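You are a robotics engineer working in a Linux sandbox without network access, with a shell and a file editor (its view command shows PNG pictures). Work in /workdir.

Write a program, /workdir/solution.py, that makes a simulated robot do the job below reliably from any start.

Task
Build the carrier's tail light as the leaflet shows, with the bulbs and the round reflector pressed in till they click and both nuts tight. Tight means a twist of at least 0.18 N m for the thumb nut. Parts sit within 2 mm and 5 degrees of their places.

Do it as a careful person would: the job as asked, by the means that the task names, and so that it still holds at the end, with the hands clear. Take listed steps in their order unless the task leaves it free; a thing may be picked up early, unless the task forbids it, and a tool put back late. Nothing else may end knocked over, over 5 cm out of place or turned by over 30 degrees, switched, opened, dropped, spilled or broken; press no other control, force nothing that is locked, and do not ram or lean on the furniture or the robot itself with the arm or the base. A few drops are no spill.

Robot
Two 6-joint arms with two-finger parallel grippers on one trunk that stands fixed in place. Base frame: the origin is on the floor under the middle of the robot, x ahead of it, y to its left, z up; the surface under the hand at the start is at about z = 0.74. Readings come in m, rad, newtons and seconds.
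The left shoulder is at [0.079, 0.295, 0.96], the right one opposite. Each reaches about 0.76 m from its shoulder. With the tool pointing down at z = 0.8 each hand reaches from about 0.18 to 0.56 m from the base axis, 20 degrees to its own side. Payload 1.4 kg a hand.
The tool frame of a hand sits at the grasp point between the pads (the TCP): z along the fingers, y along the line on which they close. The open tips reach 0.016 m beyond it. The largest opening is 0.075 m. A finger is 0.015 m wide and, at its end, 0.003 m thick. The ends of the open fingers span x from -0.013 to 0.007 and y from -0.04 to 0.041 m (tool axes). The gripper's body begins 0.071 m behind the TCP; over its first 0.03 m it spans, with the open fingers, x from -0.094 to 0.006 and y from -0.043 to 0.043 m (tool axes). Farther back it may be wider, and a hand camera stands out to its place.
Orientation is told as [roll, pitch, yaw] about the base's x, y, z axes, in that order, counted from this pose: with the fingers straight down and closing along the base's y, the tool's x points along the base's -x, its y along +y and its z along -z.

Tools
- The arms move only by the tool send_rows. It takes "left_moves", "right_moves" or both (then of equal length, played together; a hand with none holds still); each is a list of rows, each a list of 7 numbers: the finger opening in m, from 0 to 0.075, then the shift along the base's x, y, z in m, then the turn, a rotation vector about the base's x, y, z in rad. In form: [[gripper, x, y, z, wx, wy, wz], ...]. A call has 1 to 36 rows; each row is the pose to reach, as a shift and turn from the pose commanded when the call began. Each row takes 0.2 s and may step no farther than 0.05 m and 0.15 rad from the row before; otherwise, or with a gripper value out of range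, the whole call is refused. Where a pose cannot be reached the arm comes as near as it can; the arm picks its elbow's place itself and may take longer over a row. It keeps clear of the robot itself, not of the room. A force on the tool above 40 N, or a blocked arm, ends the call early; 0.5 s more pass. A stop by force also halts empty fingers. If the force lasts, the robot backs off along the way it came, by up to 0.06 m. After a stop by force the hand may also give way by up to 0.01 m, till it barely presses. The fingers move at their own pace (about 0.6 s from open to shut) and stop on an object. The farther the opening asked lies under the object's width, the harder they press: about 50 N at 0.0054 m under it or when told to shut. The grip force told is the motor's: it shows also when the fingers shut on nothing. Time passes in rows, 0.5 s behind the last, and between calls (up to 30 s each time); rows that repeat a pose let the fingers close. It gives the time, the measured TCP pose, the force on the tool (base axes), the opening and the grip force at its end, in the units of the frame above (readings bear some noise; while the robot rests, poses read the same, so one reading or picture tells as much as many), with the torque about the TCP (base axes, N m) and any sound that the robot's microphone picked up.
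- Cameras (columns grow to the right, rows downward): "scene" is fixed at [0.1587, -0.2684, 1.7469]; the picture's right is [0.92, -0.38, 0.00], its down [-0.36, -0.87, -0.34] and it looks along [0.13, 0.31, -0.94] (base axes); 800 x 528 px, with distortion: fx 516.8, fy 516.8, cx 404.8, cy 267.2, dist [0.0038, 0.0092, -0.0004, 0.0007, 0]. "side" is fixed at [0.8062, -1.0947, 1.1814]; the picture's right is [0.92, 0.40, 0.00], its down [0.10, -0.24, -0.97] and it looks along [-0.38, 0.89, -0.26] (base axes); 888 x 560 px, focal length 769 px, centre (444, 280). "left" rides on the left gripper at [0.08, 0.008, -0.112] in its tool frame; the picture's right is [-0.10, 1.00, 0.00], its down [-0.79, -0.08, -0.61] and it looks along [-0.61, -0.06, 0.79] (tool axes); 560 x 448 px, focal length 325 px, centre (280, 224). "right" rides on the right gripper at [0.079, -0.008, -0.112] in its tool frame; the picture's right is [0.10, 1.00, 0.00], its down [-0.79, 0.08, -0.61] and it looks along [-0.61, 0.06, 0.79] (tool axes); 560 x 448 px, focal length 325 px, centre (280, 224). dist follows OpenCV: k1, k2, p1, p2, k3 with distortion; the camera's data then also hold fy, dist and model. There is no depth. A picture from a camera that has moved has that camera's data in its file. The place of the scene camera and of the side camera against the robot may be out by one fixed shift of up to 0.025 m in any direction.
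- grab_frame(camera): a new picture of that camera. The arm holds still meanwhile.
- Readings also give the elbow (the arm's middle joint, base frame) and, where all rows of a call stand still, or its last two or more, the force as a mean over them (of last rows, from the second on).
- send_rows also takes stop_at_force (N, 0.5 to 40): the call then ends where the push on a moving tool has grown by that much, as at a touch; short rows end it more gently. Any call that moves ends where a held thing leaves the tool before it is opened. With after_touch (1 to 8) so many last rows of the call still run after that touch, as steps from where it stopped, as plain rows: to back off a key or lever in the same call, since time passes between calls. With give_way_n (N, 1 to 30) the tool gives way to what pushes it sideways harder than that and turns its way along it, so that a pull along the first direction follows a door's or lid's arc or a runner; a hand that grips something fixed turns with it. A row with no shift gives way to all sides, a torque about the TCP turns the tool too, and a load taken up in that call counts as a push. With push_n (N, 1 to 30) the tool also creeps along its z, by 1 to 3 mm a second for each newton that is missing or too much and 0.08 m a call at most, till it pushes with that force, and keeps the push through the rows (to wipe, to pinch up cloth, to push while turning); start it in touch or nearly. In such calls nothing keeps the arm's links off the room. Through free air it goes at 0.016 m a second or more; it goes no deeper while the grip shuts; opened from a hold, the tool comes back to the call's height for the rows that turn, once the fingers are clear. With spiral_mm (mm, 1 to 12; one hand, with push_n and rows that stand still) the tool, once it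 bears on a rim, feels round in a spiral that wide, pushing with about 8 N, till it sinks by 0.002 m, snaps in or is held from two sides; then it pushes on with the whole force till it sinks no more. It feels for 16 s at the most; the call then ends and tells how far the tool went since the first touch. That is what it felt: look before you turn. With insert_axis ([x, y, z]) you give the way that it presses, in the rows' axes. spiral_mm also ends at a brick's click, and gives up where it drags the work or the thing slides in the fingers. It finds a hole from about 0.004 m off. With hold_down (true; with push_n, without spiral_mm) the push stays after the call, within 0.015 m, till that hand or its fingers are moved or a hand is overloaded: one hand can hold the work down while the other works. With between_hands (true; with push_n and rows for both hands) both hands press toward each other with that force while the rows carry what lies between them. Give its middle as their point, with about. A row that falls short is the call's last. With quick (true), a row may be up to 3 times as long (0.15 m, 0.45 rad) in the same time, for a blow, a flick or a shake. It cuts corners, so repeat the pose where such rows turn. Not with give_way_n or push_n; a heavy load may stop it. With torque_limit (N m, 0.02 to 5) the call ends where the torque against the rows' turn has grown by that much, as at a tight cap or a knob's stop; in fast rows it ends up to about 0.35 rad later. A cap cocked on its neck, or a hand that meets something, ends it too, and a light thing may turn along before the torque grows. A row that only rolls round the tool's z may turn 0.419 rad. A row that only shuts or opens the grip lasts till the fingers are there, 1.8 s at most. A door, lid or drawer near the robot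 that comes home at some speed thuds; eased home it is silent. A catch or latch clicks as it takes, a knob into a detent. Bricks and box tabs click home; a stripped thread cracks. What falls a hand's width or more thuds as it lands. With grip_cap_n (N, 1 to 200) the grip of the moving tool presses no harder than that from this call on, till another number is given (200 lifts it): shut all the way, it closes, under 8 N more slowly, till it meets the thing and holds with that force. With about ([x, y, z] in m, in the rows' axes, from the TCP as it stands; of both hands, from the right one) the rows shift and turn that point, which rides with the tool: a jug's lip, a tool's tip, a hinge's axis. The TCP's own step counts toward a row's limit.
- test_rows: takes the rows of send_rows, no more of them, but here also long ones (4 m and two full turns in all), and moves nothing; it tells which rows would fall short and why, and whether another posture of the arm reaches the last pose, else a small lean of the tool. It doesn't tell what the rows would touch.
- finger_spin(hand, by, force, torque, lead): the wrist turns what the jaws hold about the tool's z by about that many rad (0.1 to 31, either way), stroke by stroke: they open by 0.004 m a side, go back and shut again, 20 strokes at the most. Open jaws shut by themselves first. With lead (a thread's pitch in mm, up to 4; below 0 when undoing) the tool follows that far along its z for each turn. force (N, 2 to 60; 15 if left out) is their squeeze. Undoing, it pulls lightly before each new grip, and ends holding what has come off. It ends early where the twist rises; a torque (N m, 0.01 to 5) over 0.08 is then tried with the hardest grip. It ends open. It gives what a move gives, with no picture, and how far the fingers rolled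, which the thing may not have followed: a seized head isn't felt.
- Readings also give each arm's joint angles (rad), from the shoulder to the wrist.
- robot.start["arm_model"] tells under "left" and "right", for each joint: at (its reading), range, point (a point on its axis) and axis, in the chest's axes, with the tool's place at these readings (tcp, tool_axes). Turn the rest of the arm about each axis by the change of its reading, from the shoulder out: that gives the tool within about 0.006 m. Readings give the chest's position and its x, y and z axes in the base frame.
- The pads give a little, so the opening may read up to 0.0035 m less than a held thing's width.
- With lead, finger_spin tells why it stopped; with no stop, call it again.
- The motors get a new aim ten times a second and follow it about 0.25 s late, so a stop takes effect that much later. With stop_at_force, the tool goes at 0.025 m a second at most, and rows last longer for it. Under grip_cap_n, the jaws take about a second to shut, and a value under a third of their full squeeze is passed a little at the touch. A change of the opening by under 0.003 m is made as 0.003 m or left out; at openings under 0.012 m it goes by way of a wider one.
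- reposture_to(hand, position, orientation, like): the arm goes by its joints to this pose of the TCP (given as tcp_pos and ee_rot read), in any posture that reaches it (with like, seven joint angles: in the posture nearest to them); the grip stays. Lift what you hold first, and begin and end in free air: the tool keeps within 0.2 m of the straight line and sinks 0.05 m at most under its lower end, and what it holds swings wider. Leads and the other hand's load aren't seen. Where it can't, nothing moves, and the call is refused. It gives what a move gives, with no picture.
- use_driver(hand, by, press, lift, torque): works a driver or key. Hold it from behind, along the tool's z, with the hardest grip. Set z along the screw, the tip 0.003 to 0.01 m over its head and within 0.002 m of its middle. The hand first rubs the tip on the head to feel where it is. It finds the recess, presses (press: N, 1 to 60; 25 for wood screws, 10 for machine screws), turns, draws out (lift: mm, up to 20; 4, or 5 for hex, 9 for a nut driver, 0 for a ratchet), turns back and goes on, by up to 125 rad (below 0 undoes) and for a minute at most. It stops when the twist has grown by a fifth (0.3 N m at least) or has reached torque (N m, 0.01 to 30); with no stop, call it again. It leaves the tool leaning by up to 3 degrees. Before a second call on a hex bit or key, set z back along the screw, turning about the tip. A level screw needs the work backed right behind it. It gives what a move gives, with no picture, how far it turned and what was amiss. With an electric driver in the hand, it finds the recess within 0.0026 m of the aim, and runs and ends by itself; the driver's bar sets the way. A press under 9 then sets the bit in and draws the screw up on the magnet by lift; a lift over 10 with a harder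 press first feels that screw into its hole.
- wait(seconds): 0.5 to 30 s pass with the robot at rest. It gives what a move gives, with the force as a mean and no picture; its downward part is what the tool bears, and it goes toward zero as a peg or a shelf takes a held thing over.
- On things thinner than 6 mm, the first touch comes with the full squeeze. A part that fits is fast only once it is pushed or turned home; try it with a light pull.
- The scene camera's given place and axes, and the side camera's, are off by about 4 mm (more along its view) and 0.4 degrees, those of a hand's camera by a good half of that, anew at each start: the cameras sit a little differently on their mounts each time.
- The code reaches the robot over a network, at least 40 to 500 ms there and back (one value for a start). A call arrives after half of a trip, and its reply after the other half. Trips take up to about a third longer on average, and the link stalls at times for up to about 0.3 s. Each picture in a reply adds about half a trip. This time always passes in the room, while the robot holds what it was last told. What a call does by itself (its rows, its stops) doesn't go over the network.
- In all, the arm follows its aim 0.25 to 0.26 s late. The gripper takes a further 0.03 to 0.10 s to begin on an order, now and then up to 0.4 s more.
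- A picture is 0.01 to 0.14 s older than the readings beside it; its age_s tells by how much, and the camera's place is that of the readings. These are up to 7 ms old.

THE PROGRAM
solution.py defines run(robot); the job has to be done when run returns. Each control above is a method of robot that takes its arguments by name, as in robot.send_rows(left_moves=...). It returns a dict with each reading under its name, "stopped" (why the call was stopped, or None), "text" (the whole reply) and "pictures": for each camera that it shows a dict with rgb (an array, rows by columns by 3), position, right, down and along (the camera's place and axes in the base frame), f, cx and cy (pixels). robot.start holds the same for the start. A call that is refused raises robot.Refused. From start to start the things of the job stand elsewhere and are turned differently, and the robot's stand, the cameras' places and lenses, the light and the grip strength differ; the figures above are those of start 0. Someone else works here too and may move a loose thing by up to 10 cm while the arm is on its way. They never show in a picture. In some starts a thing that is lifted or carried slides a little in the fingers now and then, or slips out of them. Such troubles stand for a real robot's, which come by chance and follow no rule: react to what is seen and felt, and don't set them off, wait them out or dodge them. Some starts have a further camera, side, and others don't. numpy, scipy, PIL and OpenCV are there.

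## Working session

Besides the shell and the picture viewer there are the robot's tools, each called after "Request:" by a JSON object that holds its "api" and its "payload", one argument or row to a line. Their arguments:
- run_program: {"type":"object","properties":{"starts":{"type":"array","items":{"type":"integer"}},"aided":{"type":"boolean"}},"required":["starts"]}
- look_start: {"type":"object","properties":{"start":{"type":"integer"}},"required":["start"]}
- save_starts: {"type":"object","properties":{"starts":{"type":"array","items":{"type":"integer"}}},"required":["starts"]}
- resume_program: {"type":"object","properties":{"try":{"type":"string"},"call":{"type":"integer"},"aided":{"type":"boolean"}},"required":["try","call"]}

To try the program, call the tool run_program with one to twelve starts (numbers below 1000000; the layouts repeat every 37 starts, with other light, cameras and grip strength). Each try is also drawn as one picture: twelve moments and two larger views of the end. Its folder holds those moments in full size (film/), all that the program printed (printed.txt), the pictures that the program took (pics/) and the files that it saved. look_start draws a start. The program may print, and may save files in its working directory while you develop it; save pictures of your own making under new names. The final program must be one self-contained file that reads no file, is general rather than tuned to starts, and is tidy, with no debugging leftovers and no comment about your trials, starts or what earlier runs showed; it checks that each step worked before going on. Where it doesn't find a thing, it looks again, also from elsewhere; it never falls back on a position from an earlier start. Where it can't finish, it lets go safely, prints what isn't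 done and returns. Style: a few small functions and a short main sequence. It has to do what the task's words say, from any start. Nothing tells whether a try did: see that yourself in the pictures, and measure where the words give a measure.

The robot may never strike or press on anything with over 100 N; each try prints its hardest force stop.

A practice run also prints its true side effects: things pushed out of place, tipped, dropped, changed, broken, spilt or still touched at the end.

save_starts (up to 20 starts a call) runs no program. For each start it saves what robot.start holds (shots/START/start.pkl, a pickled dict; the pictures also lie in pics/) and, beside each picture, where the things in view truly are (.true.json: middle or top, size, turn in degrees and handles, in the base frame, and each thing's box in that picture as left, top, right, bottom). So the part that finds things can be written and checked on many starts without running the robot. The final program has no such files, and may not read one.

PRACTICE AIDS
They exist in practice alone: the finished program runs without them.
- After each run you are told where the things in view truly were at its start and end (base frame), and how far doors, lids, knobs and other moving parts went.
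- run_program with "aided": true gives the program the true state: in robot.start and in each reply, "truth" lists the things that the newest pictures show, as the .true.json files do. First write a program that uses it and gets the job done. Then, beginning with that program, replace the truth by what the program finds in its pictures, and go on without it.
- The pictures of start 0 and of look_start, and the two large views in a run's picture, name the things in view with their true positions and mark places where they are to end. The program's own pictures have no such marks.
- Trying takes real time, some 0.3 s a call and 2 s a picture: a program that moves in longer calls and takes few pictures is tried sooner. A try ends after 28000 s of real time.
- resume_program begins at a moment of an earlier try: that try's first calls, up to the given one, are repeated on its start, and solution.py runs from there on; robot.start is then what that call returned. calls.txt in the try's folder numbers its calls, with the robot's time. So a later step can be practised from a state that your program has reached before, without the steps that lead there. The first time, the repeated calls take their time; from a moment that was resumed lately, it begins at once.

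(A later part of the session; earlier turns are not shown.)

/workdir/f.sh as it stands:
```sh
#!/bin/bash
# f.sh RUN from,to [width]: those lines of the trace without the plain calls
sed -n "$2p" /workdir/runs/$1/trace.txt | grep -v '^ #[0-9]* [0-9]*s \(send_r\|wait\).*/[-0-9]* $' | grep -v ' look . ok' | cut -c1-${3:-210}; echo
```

View /workdir/runs/036_start6/film.png

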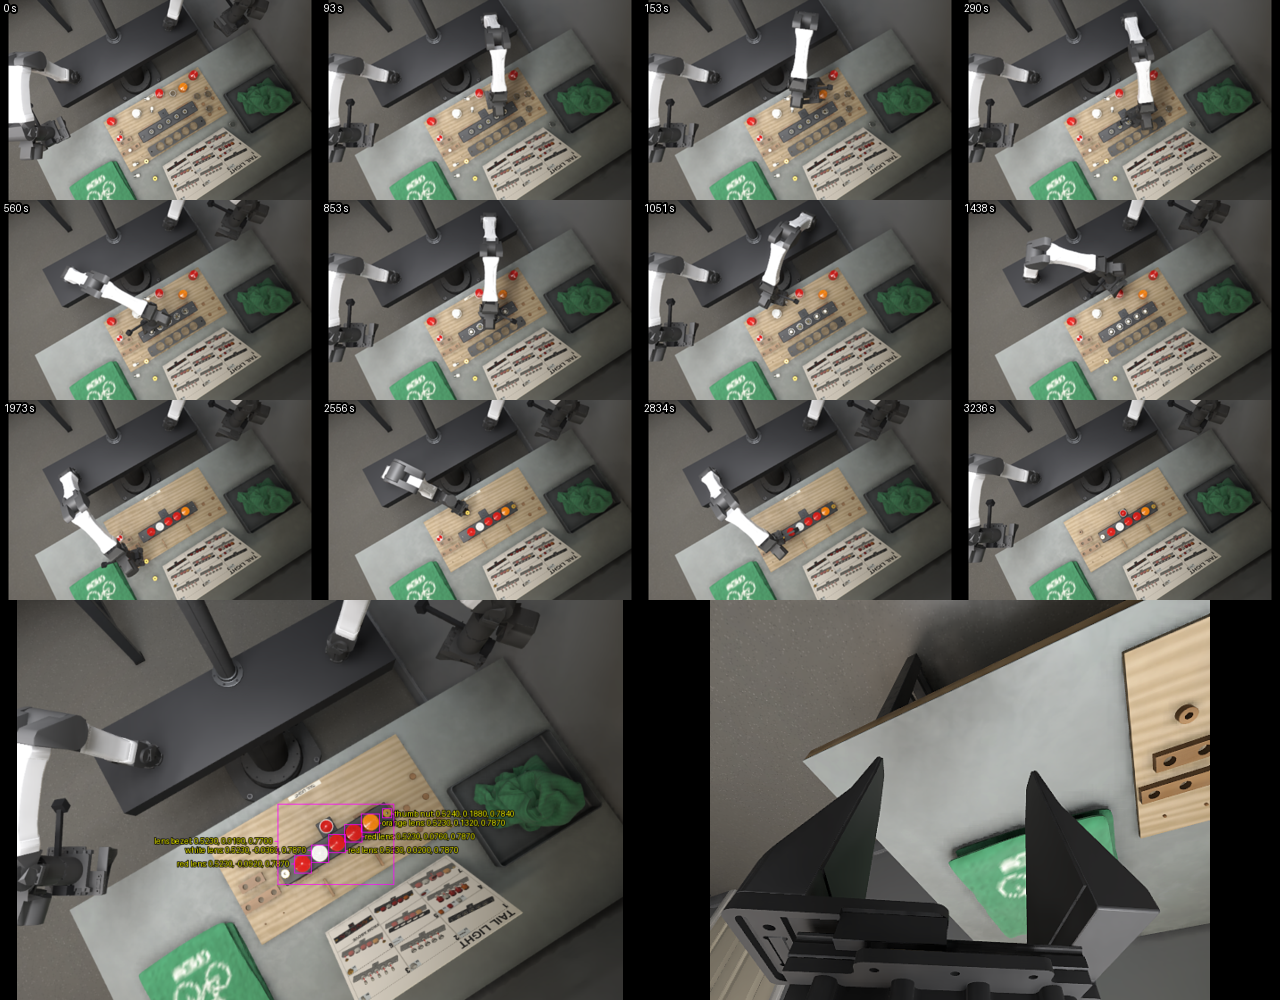

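```bash
cd /workdir && cat > ends.py <<'E'
"""./py ends.py NNN -> tmp/ends.png: the housing in the last film frame of each try"""
import sys,glob,cv2,numpy as np,os
T=[]
for d in sorted(glob.glob(f'/workdir/runs/{sys.argv[1]}_*')):
    im=cv2.imread(sorted(glob.glob(d+'/film/*.png'))[-1]); f=im.astype(int)
    red=((f[...,2]>120)&(f[...,1]<.45*f[...,2])&(f[...,0]<.45*f[...,2])).astype(np.float32)
    y,x=np.unravel_index(cv2.GaussianBlur(red,(0,0),25).argmax(),red.shape)
    c=cv2.resize(cv2.getRectSubPix(im,(200,150),(float(x),float(y))),(400,300),interpolation=cv2.INTER_CUBIC)
    cv2.putText(c,os.path.basename(d),(3,16),0,.55,(0,255,255),1); T.append(c)
while len(T)%4: T.append(0*T[0])
cv2.imwrite('/workdir/tmp/ends.png',np.vstack([np.hstack(T[i:i+4]) for i in range(0,len(T),4)]))
E
./py ends.py 036; for d in runs/036_*; do echo $d $(grep -A12 "TWIST" $d/trace.txt | grep "TWIST\|examined nut" | sed 's/.*TWIST/T/; s/.*examined nut brass//; s/belief.*//' | tr '\n' ' ' | cut -c1-200); done
```

```text
runs/036_start13 T 0.49 [-0.2 -168.5 784.1] tilt 0 T 0.46 [0.4 167.7 784.1] tilt 0
runs/036_start19 T 0.37 [-0.3 -168.4 784.3] tilt 0 T 0.39 [-0.3 168.1 785.4] tilt 1
runs/036_start26 T 0.38 [-0.0 168.1 783.8] tilt 0 T 0.20 [-0.0 -168.6 784.3] tilt 0 T 0.37 [-0.7 -168.5 783.9] tilt 0
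runs/036_start31 T 0.40 [0.2 -168.4 784.9] tilt 0 T 0.38 [0.2 168.0 784.3] tilt 0
runs/036_start32 T 0.41 [0.1 -167.9 783.9] tilt 0 T 0.45 [0.5 168.0 784.0] tilt 0
runs/036_start33 T 0.36 [0.3 -168.2 784.6] tilt 0 T 0.34 [0.4 167.9 784.0] tilt 0
runs/036_start35 T 0.43 [0.1 -168.1 784.0] tilt 0 T 0.42 [0.5 167.5 784.3] tilt 0
runs/036_start36 T 0.38 [0.1 -168.0 783.9] tilt 0 T 0.38 [0.6 167.9 783.9] tilt 0
runs/036_start6 T 0.40 [-0.2 167.9 785.7] tilt 1 T 0.39 [-0.4 -168.4 784.3] tilt 0
runs/036_start9 T 0.38 [0.0 168.1 784.3] tilt 0 T 0.31 [0.1 -167.9 784.5] tilt 0
```

View /workdir/tmp/ends.png

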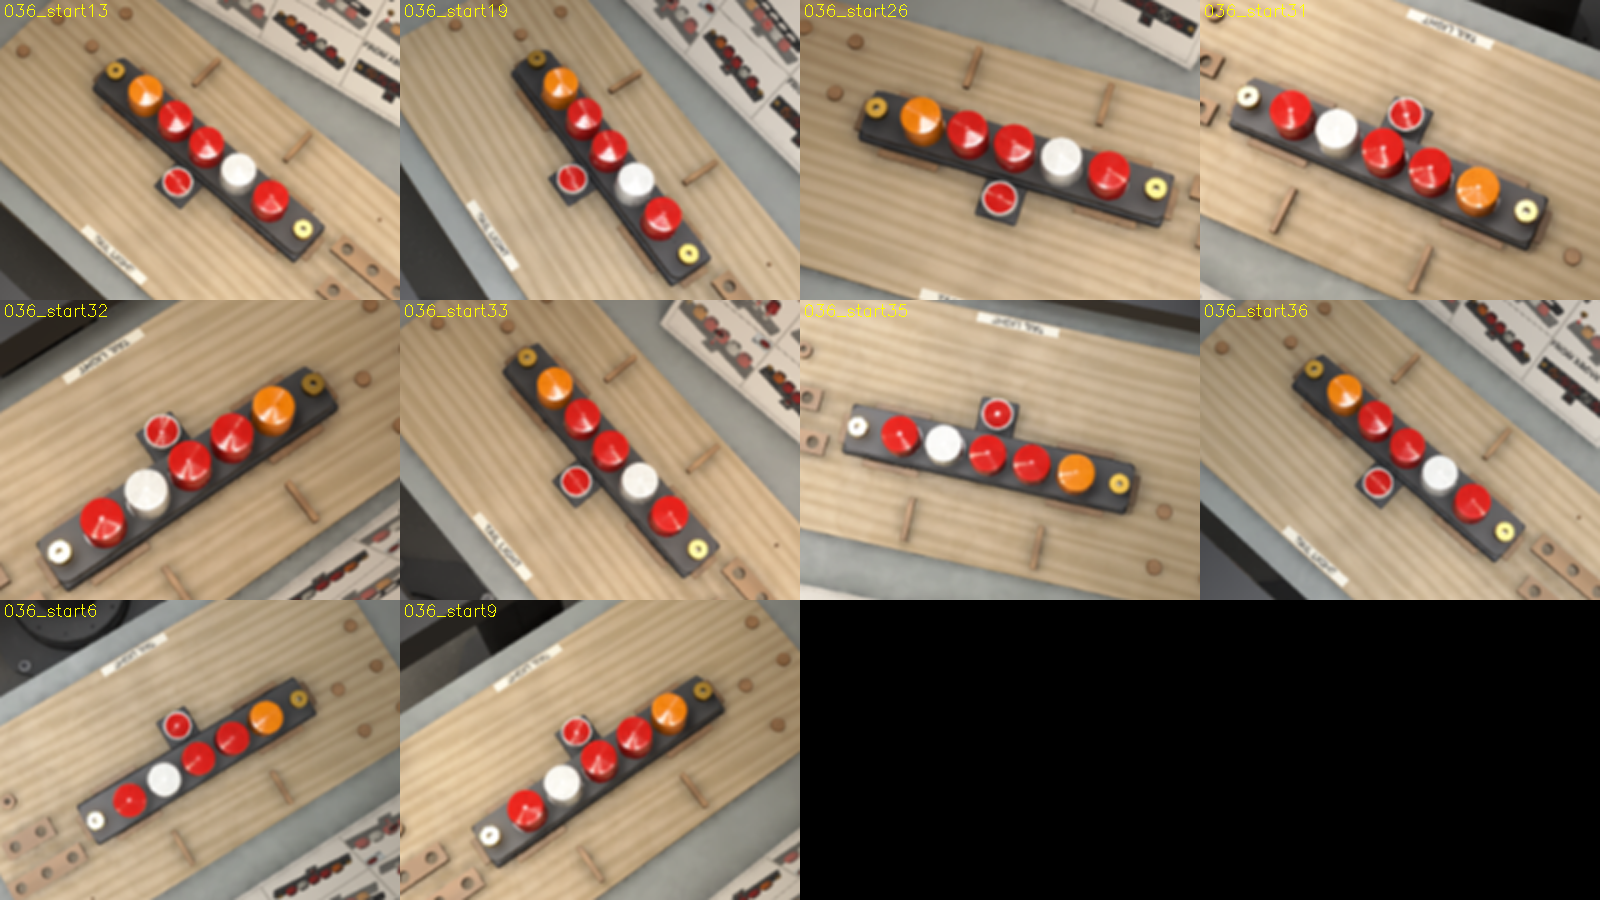

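```bash
cd /workdir && sed -n 905,1075p runs/036_start13/trace.txt | grep -v "look . ok" | cut -c1-135 | awk '/examined|approached|PRINT|heard|touched|in hand/ {print; next} /send_r/ {print}' | sed -n '1,48p'; echo ...; ./f.sh 036_start13 945,1075 150
```

```text
 #727 881s send_r r n1 [-1.2 0.4 -0.3]  tcp[469.5 -40.0 819.4] F[2.4 2.4 0.3] T0.00 w17.5/38 
 #728 882s send_r r n2 [3.2 1.6 11.5]  tcp[471.4 -40.5 826.3] F[ 7.6  6.6 -1.6] T-0.06 w17.5/38 
 #729 883s send_r r n1 [-1.5 -0.3 -0.2]  tcp[469.9 -39.3 827.2] F[5.9 3.5 0.3] T0.02 w17.5/37 
 #730 884s send_r r n1 [-0.2 -1.5 0.2]  tcp[469.2 -40.7 828.1] F[ 0.4  0.  -0.5] T0.05 w17.5/37 
 #731 885s send_r r n1 [-2.0 -1.4 -10.8]  tcp[469.1 -40.7 822.4] F[-6.2 -3.8 -0.1] T-0.06 w17.5/38 
   approached [0.0 -112.0 784.4] miss [-0.1 -0.2 -1.5]
   in hand bulb[-0.4 0.4 38.4] ax(-1.1 -1.4) moved [-0.1 -0.0 -0.0] belief 0.37  mid [-0.6 -111.6 801.3] tilt 1 ['bulb[-1.0 -112.0 800.
 #733 886s send_r r n2 [-0.9 -0.5 -10.0]  tcp[469.0 -40.7 814.3] F[ 0.6 -1.2  1.8] T0.00 w17.5/38 
 #734 887s send_r r n2 [-0.2 0.1 -10.8]  tcp[468.9 -40.1 809.8] F[-1.5 -1.8  4.4] T0.03 w17.5/38 
   touched down from [-0.1 -0.1 5.0] miss [-0.1 0.4 0.5] 
 #735 888s send_r r n1 [1.1 1.4 7.8]  tcp[469.7 -40.9 811.0] F[4.2 3.6 1. ] T0.05 w17.5/38 
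 #736 889s send_r r n2 [0.0 0.0 0.0]  tcp[468.7 -41.0 809.0] F[1.4 1.2 0.6] T-0.02 w25.5/0 
 #737 890s send_r r n3 [2.0 0.1 33.3]  tcp[470.2 -41.7 835.1] F[ 1.   1.  -1.7] T-0.06 w25.5/0 
 #738 892s send_r r n5 [10.5 -5.3 11.7]  tcp[481.3 -45.1 854.7] F[-0.7  0.6  1.7] T0.04 w25.5/0 
 #739 894s send_r r n2 [0.0 0.0 0.0]  tcp[480.9 -46.0 852.1] F[0.4 0.  0.7] T-0.02 w74.9/0 
 #741 896s send_r r n7 [-25.6 -24.6 -5.6]  tcp[454.6 -70.3 844.0] F[ 2.4  2.9 -0.7] T0.08 w74.9/0 
   examined bulb white [0.1 -112.5 790.4] tilt 1 belief 0.71 moved 1.0 ['bulb[0.0 -112.0 788.0] t0 z[0.77, 0.806]']
 #743 899s send_r r n2 [0.0 0.0 0.0]  tcp[453.8 -70.7 844.3] F[-1.  -0.9 -0.2] T0.02 w0.0/11 
 #744 902s send_r r n9 [16.0 28.1 -6.4]  tcp[471.1 -41.8 841.4] F[3.8 2.9 0.1] T-0.07 w0.0/12 
 #746 903s send_r r n1 [-1.3 -0.2 -0.2]  tcp[469.0 -42.9 839.4] F[-1.9 -1.6 -0.3] T0.00 w0.0/11 
 #747 904s send_r r n1 [1.9 1.5 0.2]  tcp[471.6 -40.1 840.3] F[ 0.1 -0.8 -0.6] T0.09 w0.0/11 
 #748 904s send_r r n1 [-1.8 -1.5 -0.2]  tcp[470.1 -41.5 840.0] F[ 1.9  1.6 -0.9] T-0.01 w0.0/11 
 #749 906s send_r r n3 [-0.7 -0.1 -12.5]  tcp[469.8 -41.4 831.2] F[-0.3 -0.2  0.7] T-0.02 w0.0/11 
   approached [-0.2 -112.5 812.4] miss [-0.1 0.0 1.5]
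 #750 907s send_r r n3 [-9.2 -2.1 -17.1]  tcp[466.9 -42.5 823.1] F[3.3 3.3 4.1] T-0.04 w0.0/11 
 #751 908s send_r r n3 [-14.2 -5.5 -22.2]  tcp[466.1 -42.3 821.8] F[ 6.5  4.6 10.5] T-0.06 w0.0/11 
 #752 909s send_r r n3 [-15.4 -6.2 -21.0]  tcp[462.9 -43.9 819.5] F[-2.2 -1.4 14.7] T0.02 w0.0/11 
 #753 911s send_r r n5 [38.9 15.9 59.1]  tcp[468.4 -40.0 827.4] F[ 0.8  1.2 -0.7] T0.03 w0.0/11 
 #754 912s send_r r n3 [-0.3 0.1 33.5]  tcp[468.3 -40.8 854.3] F[ 0.9  0.3 -1.8] T0.01 w0.0/11 
PRINT trying again: the bulb did not click
 #755 914s send_r r n5 [9.5 -7.6 -8.0]  tcp[479.0 -47.4 854.4] F[7.2 6.8 0.2] T-0.03 w0.0/11 
 #756 916s send_r r n2 [0.0 0.0 0.0]  tcp[478.2 -48.0 852.7] F[-0.5 -0.7  0.5] T0.04 w74.9/0 
 #758 918s send_r r n7 [-22.7 -22.0 -2.3]  tcp[455.5 -70.0 847.2] F[ 5.9  6.  -1.1] T0.06 w74.9/0 
   examined bulb white [0.5 -112.2 790.5] tilt 1 belief 0.71 moved 0.5 ['bulb[0.0 -112.0 788.0] t0 z[0.77, 0.806]']
 #760 921s send_r r n2 [0.0 0.0 0.0]  tcp[454.8 -69.4 848.0] F[-1.1 -0.8 -1.1] T-0.02 w0.0/12 
 #761 924s send_r r n9 [16.5 28.9 -8.4]  tcp[471.5 -41.4 842.9] F[-9.7 -5.2 -0.7] T-0.06 w0.0/11 
 #763 925s send_r r n1 [-2.0 -0.9 -0.3]  tcp[471.5 -40.4 843.1] F[-0.6 -0.2  0.9] T-0.01 w0.0/11 
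 #764 926s send_r r n1 [-0.9 -1.5 0.0]  tcp[470.4 -42.0 842.7] F[-0.1  0.2  1.2] T-0.02 w0.0/12 
 #765 927s send_r r n2 [-1.7 -1.0 -9.5]  tcp[468.0 -42.5 834.7] F[-1.1 -0.3  0.1] T-0.01 w0.0/11 
 #766 928s send_r r n1 [1.9 1.0 0.2]  tcp[468.8 -42.7 833.1] F[-2.1 -1.5 -0.2] T-0.03 w0.0/11 
 #767 928s send_r r n1 [1.3 1.0 0.1]  tcp[471.2 -41.3 833.1] F[1.4 1.4 1.2] T-0.02 w0.0/11 
 #768 929s send_r r n1 [-1.8 -1.3 -0.2]  tcp[468.4 -41.5 831.2] F[-6.1 -4.5 -0.2] T0.01 w0.0/11 
 #769 930s send_r r n1 [2.0 1.0 0.3]  tcp[470.4 -41.9 832.2] F[1.3 0.9 0.6] T0.01 w0.0/11 
 #770 931s send_r r n1 [-0.6 0.8 -0.2]  tcp[470.8 -42.2 831.7] F[-7.6 -4.3  0.1] T-0.03 w0.0/11 
 #771 932s send_r r n1 [-0.5 0.7 -0.2]  tcp[470.0 -41.1 832.0] F[ 0.5 -0.2  0.4] T0.00 w0.0/11 
 #772 933s send_r r n1 [-1.7 -1.2 -5.9]  tcp[468.5 -42.6 826.6] F[-6.2 -5.3 -0.4] T-0.04 w0.0/11 
 #773 934s send_r r n1 [1.7 0.8 0.2]  tcp[468.9 -41.2 827.3] F[-2.9 -2.2  0.4] T-0.01 w0.0/11 
 #774 934s send_r r n1 [1.0 0.0 0.2]  tcp[469.9 -42.0 824.2] F[-6.4 -3.6 -0.8] T-0.13 w0.0/11 
...
   examined bulb white [0.5 -112.2 790.5] tilt 1 belief 0.71 moved 0.5 ['bulb[0.0 -112.0 788.0] t0 z[0.77, 0.806]']
   approached [0.2 -112.2 812.5] miss [-0.1 -0.2 0.9]
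PRINT trying again: the bulb did not click
CHECKPOINT 786 bulb3 cpu 85
   examined bulb white [0.1 -112.2 790.7] tilt 0 belief 0.66 moved 0.5 ['bulb[0.0 -112.0 788.0] t0 z[0.77, 0.806]']
   approached [0.0 -112.2 812.7] miss [0.2 -0.6 -1.7]
PRINT trying again: the bulb did not click
CHECKPOINT 812 bulb3 cpu 86
   examined bulb white [-0.0 -112.0 791.0] tilt 1 belief 0.51 moved 0.4 ['bulb[0.0 -112.0 788.0] t0 z[0.77, 0.806]']
   approached [0.2 -111.9 813.0] miss [0.2 0.4 1.5]
PRINT trying again: the bulb did not click
CHECKPOINT 843 bulb3 cpu 87
   examined bulb white [92.0 -249.3 759.2] tilt 89 belief 0.54 moved 0.2 ['bulb[92.0 -249.0 759.0] t90 z[0.747, 0.77]']
   examined bulb white [0.2 -111.6 791.3] tilt 1 belief 0.58 moved 0.5 ['bulb[0.0 -112.0 788.0] t0 z[0.77, 0.806]']
PLAN bulb[74.0 -250.0 758.8] ax(87.5 2.2) white -> bulb[-86.9 -207.7 758.3] ax(-10.0 80.0) right cost 6.3 lean -105 width 19 tool z [0.28, 0.01, -0.96
   hover belief bulb 0.56 [92.1 -249.0 759.2]
   approached [100.4 -248.7 759.7] miss [-0.0 0.2 -1.2]
   in hand bulb[23.6 -0.3 1.2] ax(-73.8 0.1) moved [-0.1 -0.3 0.0] belief 0.56  mid [93.8 -247.5 790.4] tilt 89 ['bulb[94.0 -248.0 790.0] t90 z[0.778,
   in hand bulb[23.6 -0.2 1.0] ax(-73.0 0.1) moved [0.1 0.1 0.1] belief 0.44  mid [-91.8 -193.6 768.8] tilt 91 ['bulb[-92.0 -193.0 769.0] t90 z[0.757,
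```

```bash
cd /workdir && wc -l src/*.py && df -h . | tail -1
```

```text
  122 src/a_geometry.py
  274 src/b_models.py
  209 src/c_vision.py
  196 src/d_finding.py
  233 src/e_arm.py
  193 src/f_bench.py
  175 src/g_planning.py
  215 src/h_skills.py
  140 src/i_job.py
 1757 total
/dev/vda        252G  6.8G   75G   9% /
```

```bash
cd /workdir && cat src/h_skills.py
```

```text
from g_planning import *


# ------------------------------------------------------------------ taking, setting down and seating a part

GRIPS = {'cup': 45, 'bulb': 40, 'lens': 25, 'nut': 40, 'reflector': 40, 'bezel': 200}
PADS, TIPS = 12 * MM * Z, 16 * MM * Z
NUT_OPENING, ENOUGH_TWIST = 32.5 * MM, 0.28


def opening_at(bench, tool, width, part=None):
    return min(width + 2 * GAP + np.clip(room_at(bench, tool[None], width, part)[0], -1.5 * MM, 9 * MM), WIDE)


def in_hand(bench, mm=0.6, degrees=2, slide_mm=8):
    """Looks where the held part sits between the fingers, in whose plane it may have shifted, turned or slid down."""
    view, solids, options = bench.look(), bench.solids(), []
    across = view.tool[:3, 1]
    plane = frame(0 * X, unit(across * across[2] - Z), across)[:3, :3]
    axes = np.kron(np.eye(2), plane)
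    for slid in range(0, slide_mm + 1, 2):
        doubt = doubt_of(np.array([0.5, mm, 1 if slid else mm]), np.array([degrees + slid / 3, 0.6, 1]))
        guess = bench.held.at(shift(slid * MM * plane[:, 2]) @ view.tool @ bench.held.pose)
        seen = fit_part(guess, [view], axes @ doubt @ axes.T, solids, (3, 2, 2))
        options.append((likeness(seen, [view], solids=solids)[0][0] - 0.03 * np.sqrt(slid), seen))
    bench.held.pose = inverse(view.tool) @ max(options, key=lambda option: option[0])[1].pose
    return view


def take(bench, part, way):
    arm = way.arm
    bench.use(arm)
    arm.grip(opening := opening_at(bench, way.tool, way.width, part))
    bench.travel(shift(HOVER * Z) @ way.tool)
    view, solids = bench.look(), bench.solids(part)
    seen = fit_part(part, [view], doubt_of(np.array([1.5, 1.5, 0.3]), 0.7), solids)
    in_sight = len(shown(seen.lines(view.eye), view, solids)[0]) > 15
    if in_sight and likeness(seen, [view], solids=solids)[0] < 0.4 * SURE[part.kind]:
        raise Trouble(f'the {part.kind} is not where it was')
    if arm.approach(PADS, carry(way.tool, PADS) + seen.middle - part.middle) > 4 * MM:
        raise Trouble(f'the fingers met something over the {part.kind}')
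    with suppress(Trouble):  # the part may shift as the fingers shut; their width tells how it went
        arm.grip(0, grip_cap_n=GRIPS[part.kind])
    width, any_hold_will_do = arm.read('grip_width') + MM, way.cost > 8 and not way.goal.seated
    if not (7 * MM if any_hold_will_do else way.width - 4 * MM) < width < way.width + 4 * MM:
        arm.grip(opening)
        raise Trouble(f'the fingers missed the {part.kind}')
    bench.parts.remove(part)
    bench.held, bench.grasp = seen.at(inverse(arm.tool()) @ seen.pose), replace(way, width=width)
    bench.held.pose[1, 3] -= carry(bench.held.pose @ inverse(part.pose) @ way.tool, PADS)[0, 1]
    arm.slide(max(HOVER, hover_height(part.kind, part.near_seat)) * Z, 0.3)
    in_hand(bench)


def carrying(bench, poses, rise):
    """The poses of the tool that put the held part in each of these poses, and how awkward they are."""
    arm, tools = bench.arm, stances(poses, bench.held.pose, spins_of(bench.held))
    costs = efforts(bench, bench.held, tools, np.full(len(poses), bench.grasp.width), rise)[bench.arms.index(arm)]
    if not np.isfinite(costs).any():
        raise Trouble(f'the {bench.held.kind} sits wrong in the hand')
    return tools, costs + 0.1 * abs(arm.solve(tools) - arm.q).max(-1)


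def hover(bench, goal):
    """Carries the held part to just over the goal, set as it is to lie there. Gives the places for its marks."""
    height = hover_height(goal.kind, goal.seated)
    for _ in range(3):
        tools, costs = carrying(bench, goal.pose[None], height)
        bench.travel(shift(height * Z) @ tools[0, costs.argmin()])
        in_hand(bench)
        if angle(bench.holding().axis, goal.axis) < 2.5 * DEG:
            break
    return goal.marks[norm(goal.marks - bench.holding().marks[0]).argsort()]


def let_go(bench):
    bench.arm.relax()
    bench.parts.append(bench.holding())
    bench.held = None
    width = max(bench.grasp.width, bench.arm.read('grip_width'))
    bench.arm.grip(opening_at(bench, bench.arm.tool(), width, bench.parts[-1]))
    bench.arm.slide(HOVER * Z, 0.3)


def touch_down(bench, places):
    """Lowers the held part straight on until it rests; gives how far over its place that is."""
    arm, marks = bench.arm, bench.held.marks
    height = arm.height(marks, places)
    for _ in range(12):
        arm.slide(-np.clip(height + 3 * MM, 2 * MM, 10 * MM) * Z)
        before, height = height, arm.height(marks, places)
        if not 1.5 * MM < height < before - MM:
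            break
    return height


def set_down(bench, goal):
    places = hover(bench, goal)
    held_up = bench.arm.approach(bench.held.marks, places + 4 * MM * Z) > 8 * MM or touch_down(bench, places) > 10 * MM
    if held_up and bench.held.mishaps < 3:
        raise Trouble(f'the {goal.kind} met something on its way down')
    let_go(bench)


def put_aside(bench):
    """Sets the held part down away from where it was to go, or else back where it was taken from."""
    spots = [spot for spot in free_spots(bench, bench.held) if norm(spot - bench.grasp.goal.middle) > 0.06]
    poses = np.reshape([lay_downs(bench.held, spot)[:, ::2] for spot in spots], (-1, 4, 4))
    try:
        costs = carrying(bench, poses, HOVER)[1].min(1) + 1 - poses[:, 2, 2]
        set_down(bench, bench.held.at(poses[costs.argmin()]))
    except Trouble:
        if bench.held:
            bench.travel(shift(HOVER * Z) @ bench.grasp.tool)
            touch_down(bench, carry(bench.grasp.tool, bench.held.marks))
            let_go(bench)


def insert(bench, seat):
    """Lowers the held part into its seat, aiming a little aside if it catches on the rim."""
    arm, places, (_, mouth, rest) = bench.arm, hover(bench, seat), np.outer(ENTRIES[seat.kind], MM * Z)
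    for aside in (0 * X, X, Y, -X, -Y):
        if arm.approach(bench.held.marks, places + mouth + 4 * MM * Z) > 8 * MM:
            break
        in_hand(bench, 0.3, 0.5, 0)
        for _ in range(3):
            arm.centre(bench.held.marks, places + mouth + 1.2 * MM * aside)
            arm.slide(-5 * MM * Z)
            if arm.height(bench.held.marks, places + mouth) < -3.5 * MM:
                if touch_down(bench, places + rest) < 7 * MM:
                    return let_go(bench)
                break
        arm.slide((7 * MM - arm.height(bench.held.marks, places + mouth)) * Z)
    seat.mishaps += 1
    raise Trouble(f'the {seat.kind} does not go into its seat')


# ------------------------------------------------------------------ making a seated part fast

def clicked(bench):
    """Whether one more click has been heard than the parts made fast so far account for."""
    clicks = sum('snap' in sound for arm in bench.arms for sound in arm.sounds)
    return clicks > sum(part.seated and part.kind in ('bulb', 'reflector') for part in bench.parts)


def press_home(bench, part):
    """Presses on the part with the shut fingertips until it clicks."""
    top, leans = carry(part.pose, part.shape.height * Z), np.arange(-20, 21, 5) * DEG
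    tools = stances(shift(top[0]), shift(TIPS) @ DOWN @ turn(Y, leans), 36)
    costs = efforts(bench, part, tools, 0 * leans) + 6 * leans[:, None] ** 2
    side, *best = np.unravel_index(costs.argmin(), costs.shape)
    arm, tool = bench.arms[side], tools[tuple(best)]
    bench.use(arm)
    arm.grip(0)
    bench.travel(shift(15 * MM * Z) @ tool)
    bench.look()
    arm.approach(TIPS, top + 4 * MM * Z)
    tool = shift((top - carry(arm.tool(), TIPS))[0]) @ arm.tool()
    for force in (4, 10, 16, 22, 28, 34):
        arm.press(tool, TIPS, force)
        if clicked(bench) or norm(carry(arm.tool(), TIPS) - top) > 9 * MM:
            break
    arm.press(tool, TIPS, 0)
    arm.slide(HOVER * Z, 0.3)
    if not clicked(bench):
        if force <= 10:  # the tips met nothing there
            bench.parts.remove(part)
        raise Trouble(f'the {part.kind} did not click')


def stroke_of(bench, nut, seat):
    """The arm that can turn the nut farthest in one go, and the poses of its tool on the way, clockwise."""
    tools = stances(seat.pose, shift([-MM, 0, 10 * MM]) @ DOWN @ shift(-16 * MM * Z), 72)[::-1]
    costs = efforts(bench, nut, tools[:, None], np.full(72, NUT_OPENING - 2 * GAP), 15 * MM)[..., 0]
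    runs = [(arm, list(run)) for arm, cost in zip(bench.arms, costs)
            for usable, run in itertools.groupby(np.arange(144) % 72, lambda k: cost[k] < 2) if usable]
    arm, run = max(runs, key=lambda option: len(option[1]), default=(None, []))
    if len(run) < 6:
        raise Trouble('there is no room to turn the nut')
    return arm, tools[run]


def tighten(arm, tools):
    """Turns slowly with the hardest grip. Gives the twist that was held over two steps."""
    arm.grip(0, grip_cap_n=200)
    lead, twists = arm.aim - arm.solve(tools[0]), [0, 0]
    for tool in tools[1:14]:
        arm.send([arm.solve(tool) + lead])
        twists.append(arm.read('ft_torque')[2])
        if min(twists[-2:]) > 1.2 * ENOUGH_TWIST:
            break
    arm.grip(NUT_OPENING)
    return np.minimum(twists[1:], twists[:-1]).max()


def screw_down(bench, nut, seat):
    """Runs the nut down with a light grip, which slips when it is home, and then tightens it."""
    arm, tools = stroke_of(bench, nut, seat)
    bench.use(arm)
    arm.grip(NUT_OPENING)
    bench.travel(shift(HOVER * Z) @ tools[0])
    bench.look()
    arm.approach(PADS, carry(tools[0], PADS))
    turns = max(nut.pose[2, 3] - seat.pose[2, 3], 0) / THREAD_PITCH + 1.5
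    for _ in range(int(turns * 72 / (len(tools) - 1))):
        arm.grip(0, grip_cap_n=12)
        arm.follow([arm.solve(tool) for tool in tools[1:]])
        arm.grip(NUT_OPENING)
        arm.fly([arm.solve(tool) for tool in tools[::-1]])
    arm.approach(PADS, carry(tools[0], PADS))
    twist = tighten(arm, tools)
    arm.slide(HOVER * Z, 0.3)
    if not bench.examine(nut) or nut.pose[2, 3] > seat.pose[2, 3] + 3 * MM or twist < ENOUGH_TWIST:
        raise Trouble('the nut is not tight yet')
    print(f'nut tightened with {twist:.2f} N m')
```

```bash
cd /workdir && cat src/i_job.py
```

```text
from h_skills import *


# ------------------------------------------------------------------ the job

def leaflet_seats():
    """The seats that are to be filled, in the leaflet's order."""
    steps = [('cup', ['chrome'] * 5), ('bulb', ['white'] * 5), ('lens', ['orange', 'red', 'red', 'white', 'red']),
             ('bezel', ['']), ('nut', ['brass'] * 2), ('reflector', ['red'])]
    return [Part(kind, shift(place), colour, seated=True) for kind, colours in steps
            for place, colour in zip(SEATS[kind], colours)]


def seats_for(part, seats):
    return [seat for seat in seats if (seat.kind, seat.colour) == (part.kind, part.colour)]


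def sits_in(part, seat):
    """Whether the part is in the seat, though it may not be pressed or screwed home yet."""
    misses = part.marks[:, None] - seat.marks + part.shape.height * (part.axis - Z)
    aside, above = np.array({'cup': (1.7, 3.5), 'bezel': (8, 5)}.get(part.kind, (3, 3.5))) * MM
    return (norm(misses[..., :2]).min(1).max() < aside and angle(part.axis, Z) < 8 * DEG
            and misses[..., 2].max() < ENTRIES[part.kind][2] * MM + above)


def next_part(bench, seats):
    """The part to go on with: one that has just reached a seat, or else the easiest to take."""
    def loose():
        return [part for part in bench.loose() if seats_for(part, seats)]

    def effort(part):
        taking = -10 if part.near_seat else min(picking(bench, part)[0].min(), 10)
        return taking + 3 * (1 - part.axis[2]) + 4 * part.mishaps

    if not loose():
        bench.find_missing()
    if not loose():
        bench.parts += [replace(seat, seated=False) for seat in seats]  # it may have dropped into its place
    return min(loose(), key=effort)


def move_on(bench, part, seats):
    """Brings the part to a seat or nearer to one; where others hem it in, one of those is moved first."""
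    way, other = plan(bench, part, seats_for(part, seats)), in_the_way(bench, part)
    if other and not bench.confirm(other):
        return
    if other:
        way, part = min((way, part), (plan(bench, other, seats_for(other, seats)), other), key=lambda option: option[0].cost)
    if np.isinf(way.cost):
        raise Trouble(f'the {part.kind} is out of reach')
    take(bench, part, way)
    (insert if way.goal.seated else set_down)(bench, way.goal)


def advance(bench, part, seats):
    """Looks how the part lies and does what it needs next. Gives its seat if it is now fast in one."""
    if not bench.confirm(part) or not all(bench.confirm(other) for other in bench.loose() if other.doubted):
        return None
    seat = next((seat for seat in seats_for(part, seats) if sits_in(part, seat)), None)
    if not seat:
        return move_on(bench, part, seats)
    if part.kind == 'nut':
        screw_down(bench, part, seat)
    elif part.kind in ('bulb', 'reflector') and not clicked(bench):
        press_home(bench, part)
    part.pose, part.seated = seat.pose, True
    return seat


def free_hand(bench):
    """After a mishap: puts down what the hand still holds, or looks for what it has lost, and lifts it clear."""
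    arm, lost = bench.arm, None
    for part in bench.loose():
        part.doubted |= norm(part.middle - arm.tool()[:3, 3]) < 0.14
    width = arm.grip(0) if bench.held else arm.read('grip_width')
    among_things = bench.clearance(arm.tool()[None], hand_balls(width))[0] < 12 * MM
    if bench.held and width < (bench.grasp.width - 6 * MM if among_things else 4 * MM):
        lost, bench.held = bench.holding(), None
    if not bench.held and not arm.opening and width > 4 * MM:
        arm.grip(width + 2 * GAP)
    if among_things and arm.freedom(arm.solve(shift([HOVER * Z]) @ arm.tool()))[0] > 0:
        arm.slide(HOVER * Z, 0.3)
    if bench.held:
        in_hand(bench, 2, 3)
        put_aside(bench)
    if lost:
        bench.find_missing(lost.middle)


def recheck(bench, kind, todo):
    """Puts the seats of this kind back on the list."""
    for part in bench.parts:
        if part.seated and part.kind == kind:
            todo.insert(0, replace(part))
            part.seated = False


def build(bench, todo):
    """Fills the seats step by step and strikes them off the list, for as long as that gets on."""
    upset, rounds, fewest = False, 0, len(todo)
    while todo and rounds < 25:
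        part, seats = None, [seat for seat in todo if seat.kind == todo[0].kind]
        try:
            if upset:
                free_hand(bench)
            part, upset = next_part(bench, seats), False
            if seat := advance(bench, part, seats):
                todo.remove(seat)
                bench.snags = []
        except Exception as trouble:
            print(f'trying again: {trouble}')
            upset, bench.snags = True, [*bench.snags, bench.arm.tool()][-4:] if part and part.mishaps else []
            for item in filter(None, (part, bench.held)):
                item.mishaps += 1
            if bench.held and bench.held.kind == 'bezel':
                recheck(bench, 'lens', todo)
        rounds, fewest = (0, len(todo)) if len(todo) < fewest else (rounds + 1, fewest)


def withdraw(bench):
    """Leaves nothing in the hands, and the hands clear of the work."""
    try:
        free_hand(bench)
    except Exception:
        if bench.held:
            touch_down(bench, bench.holding().marks * [1, 1, 0] + BOARD * Z)
            let_go(bench)
    bench.use(None)


def run(robot):
    bench, todo = Bench(robot), leaflet_seats()
    try:
        bench.start()
        bench.find_missing()
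        build(bench, todo)
        withdraw(bench)
    except Exception as trouble:
        print(f'stopping: {trouble}')
    print('not done: ' + ', '.join(seat.kind for seat in todo) if todo else 'the tail light is built')
```

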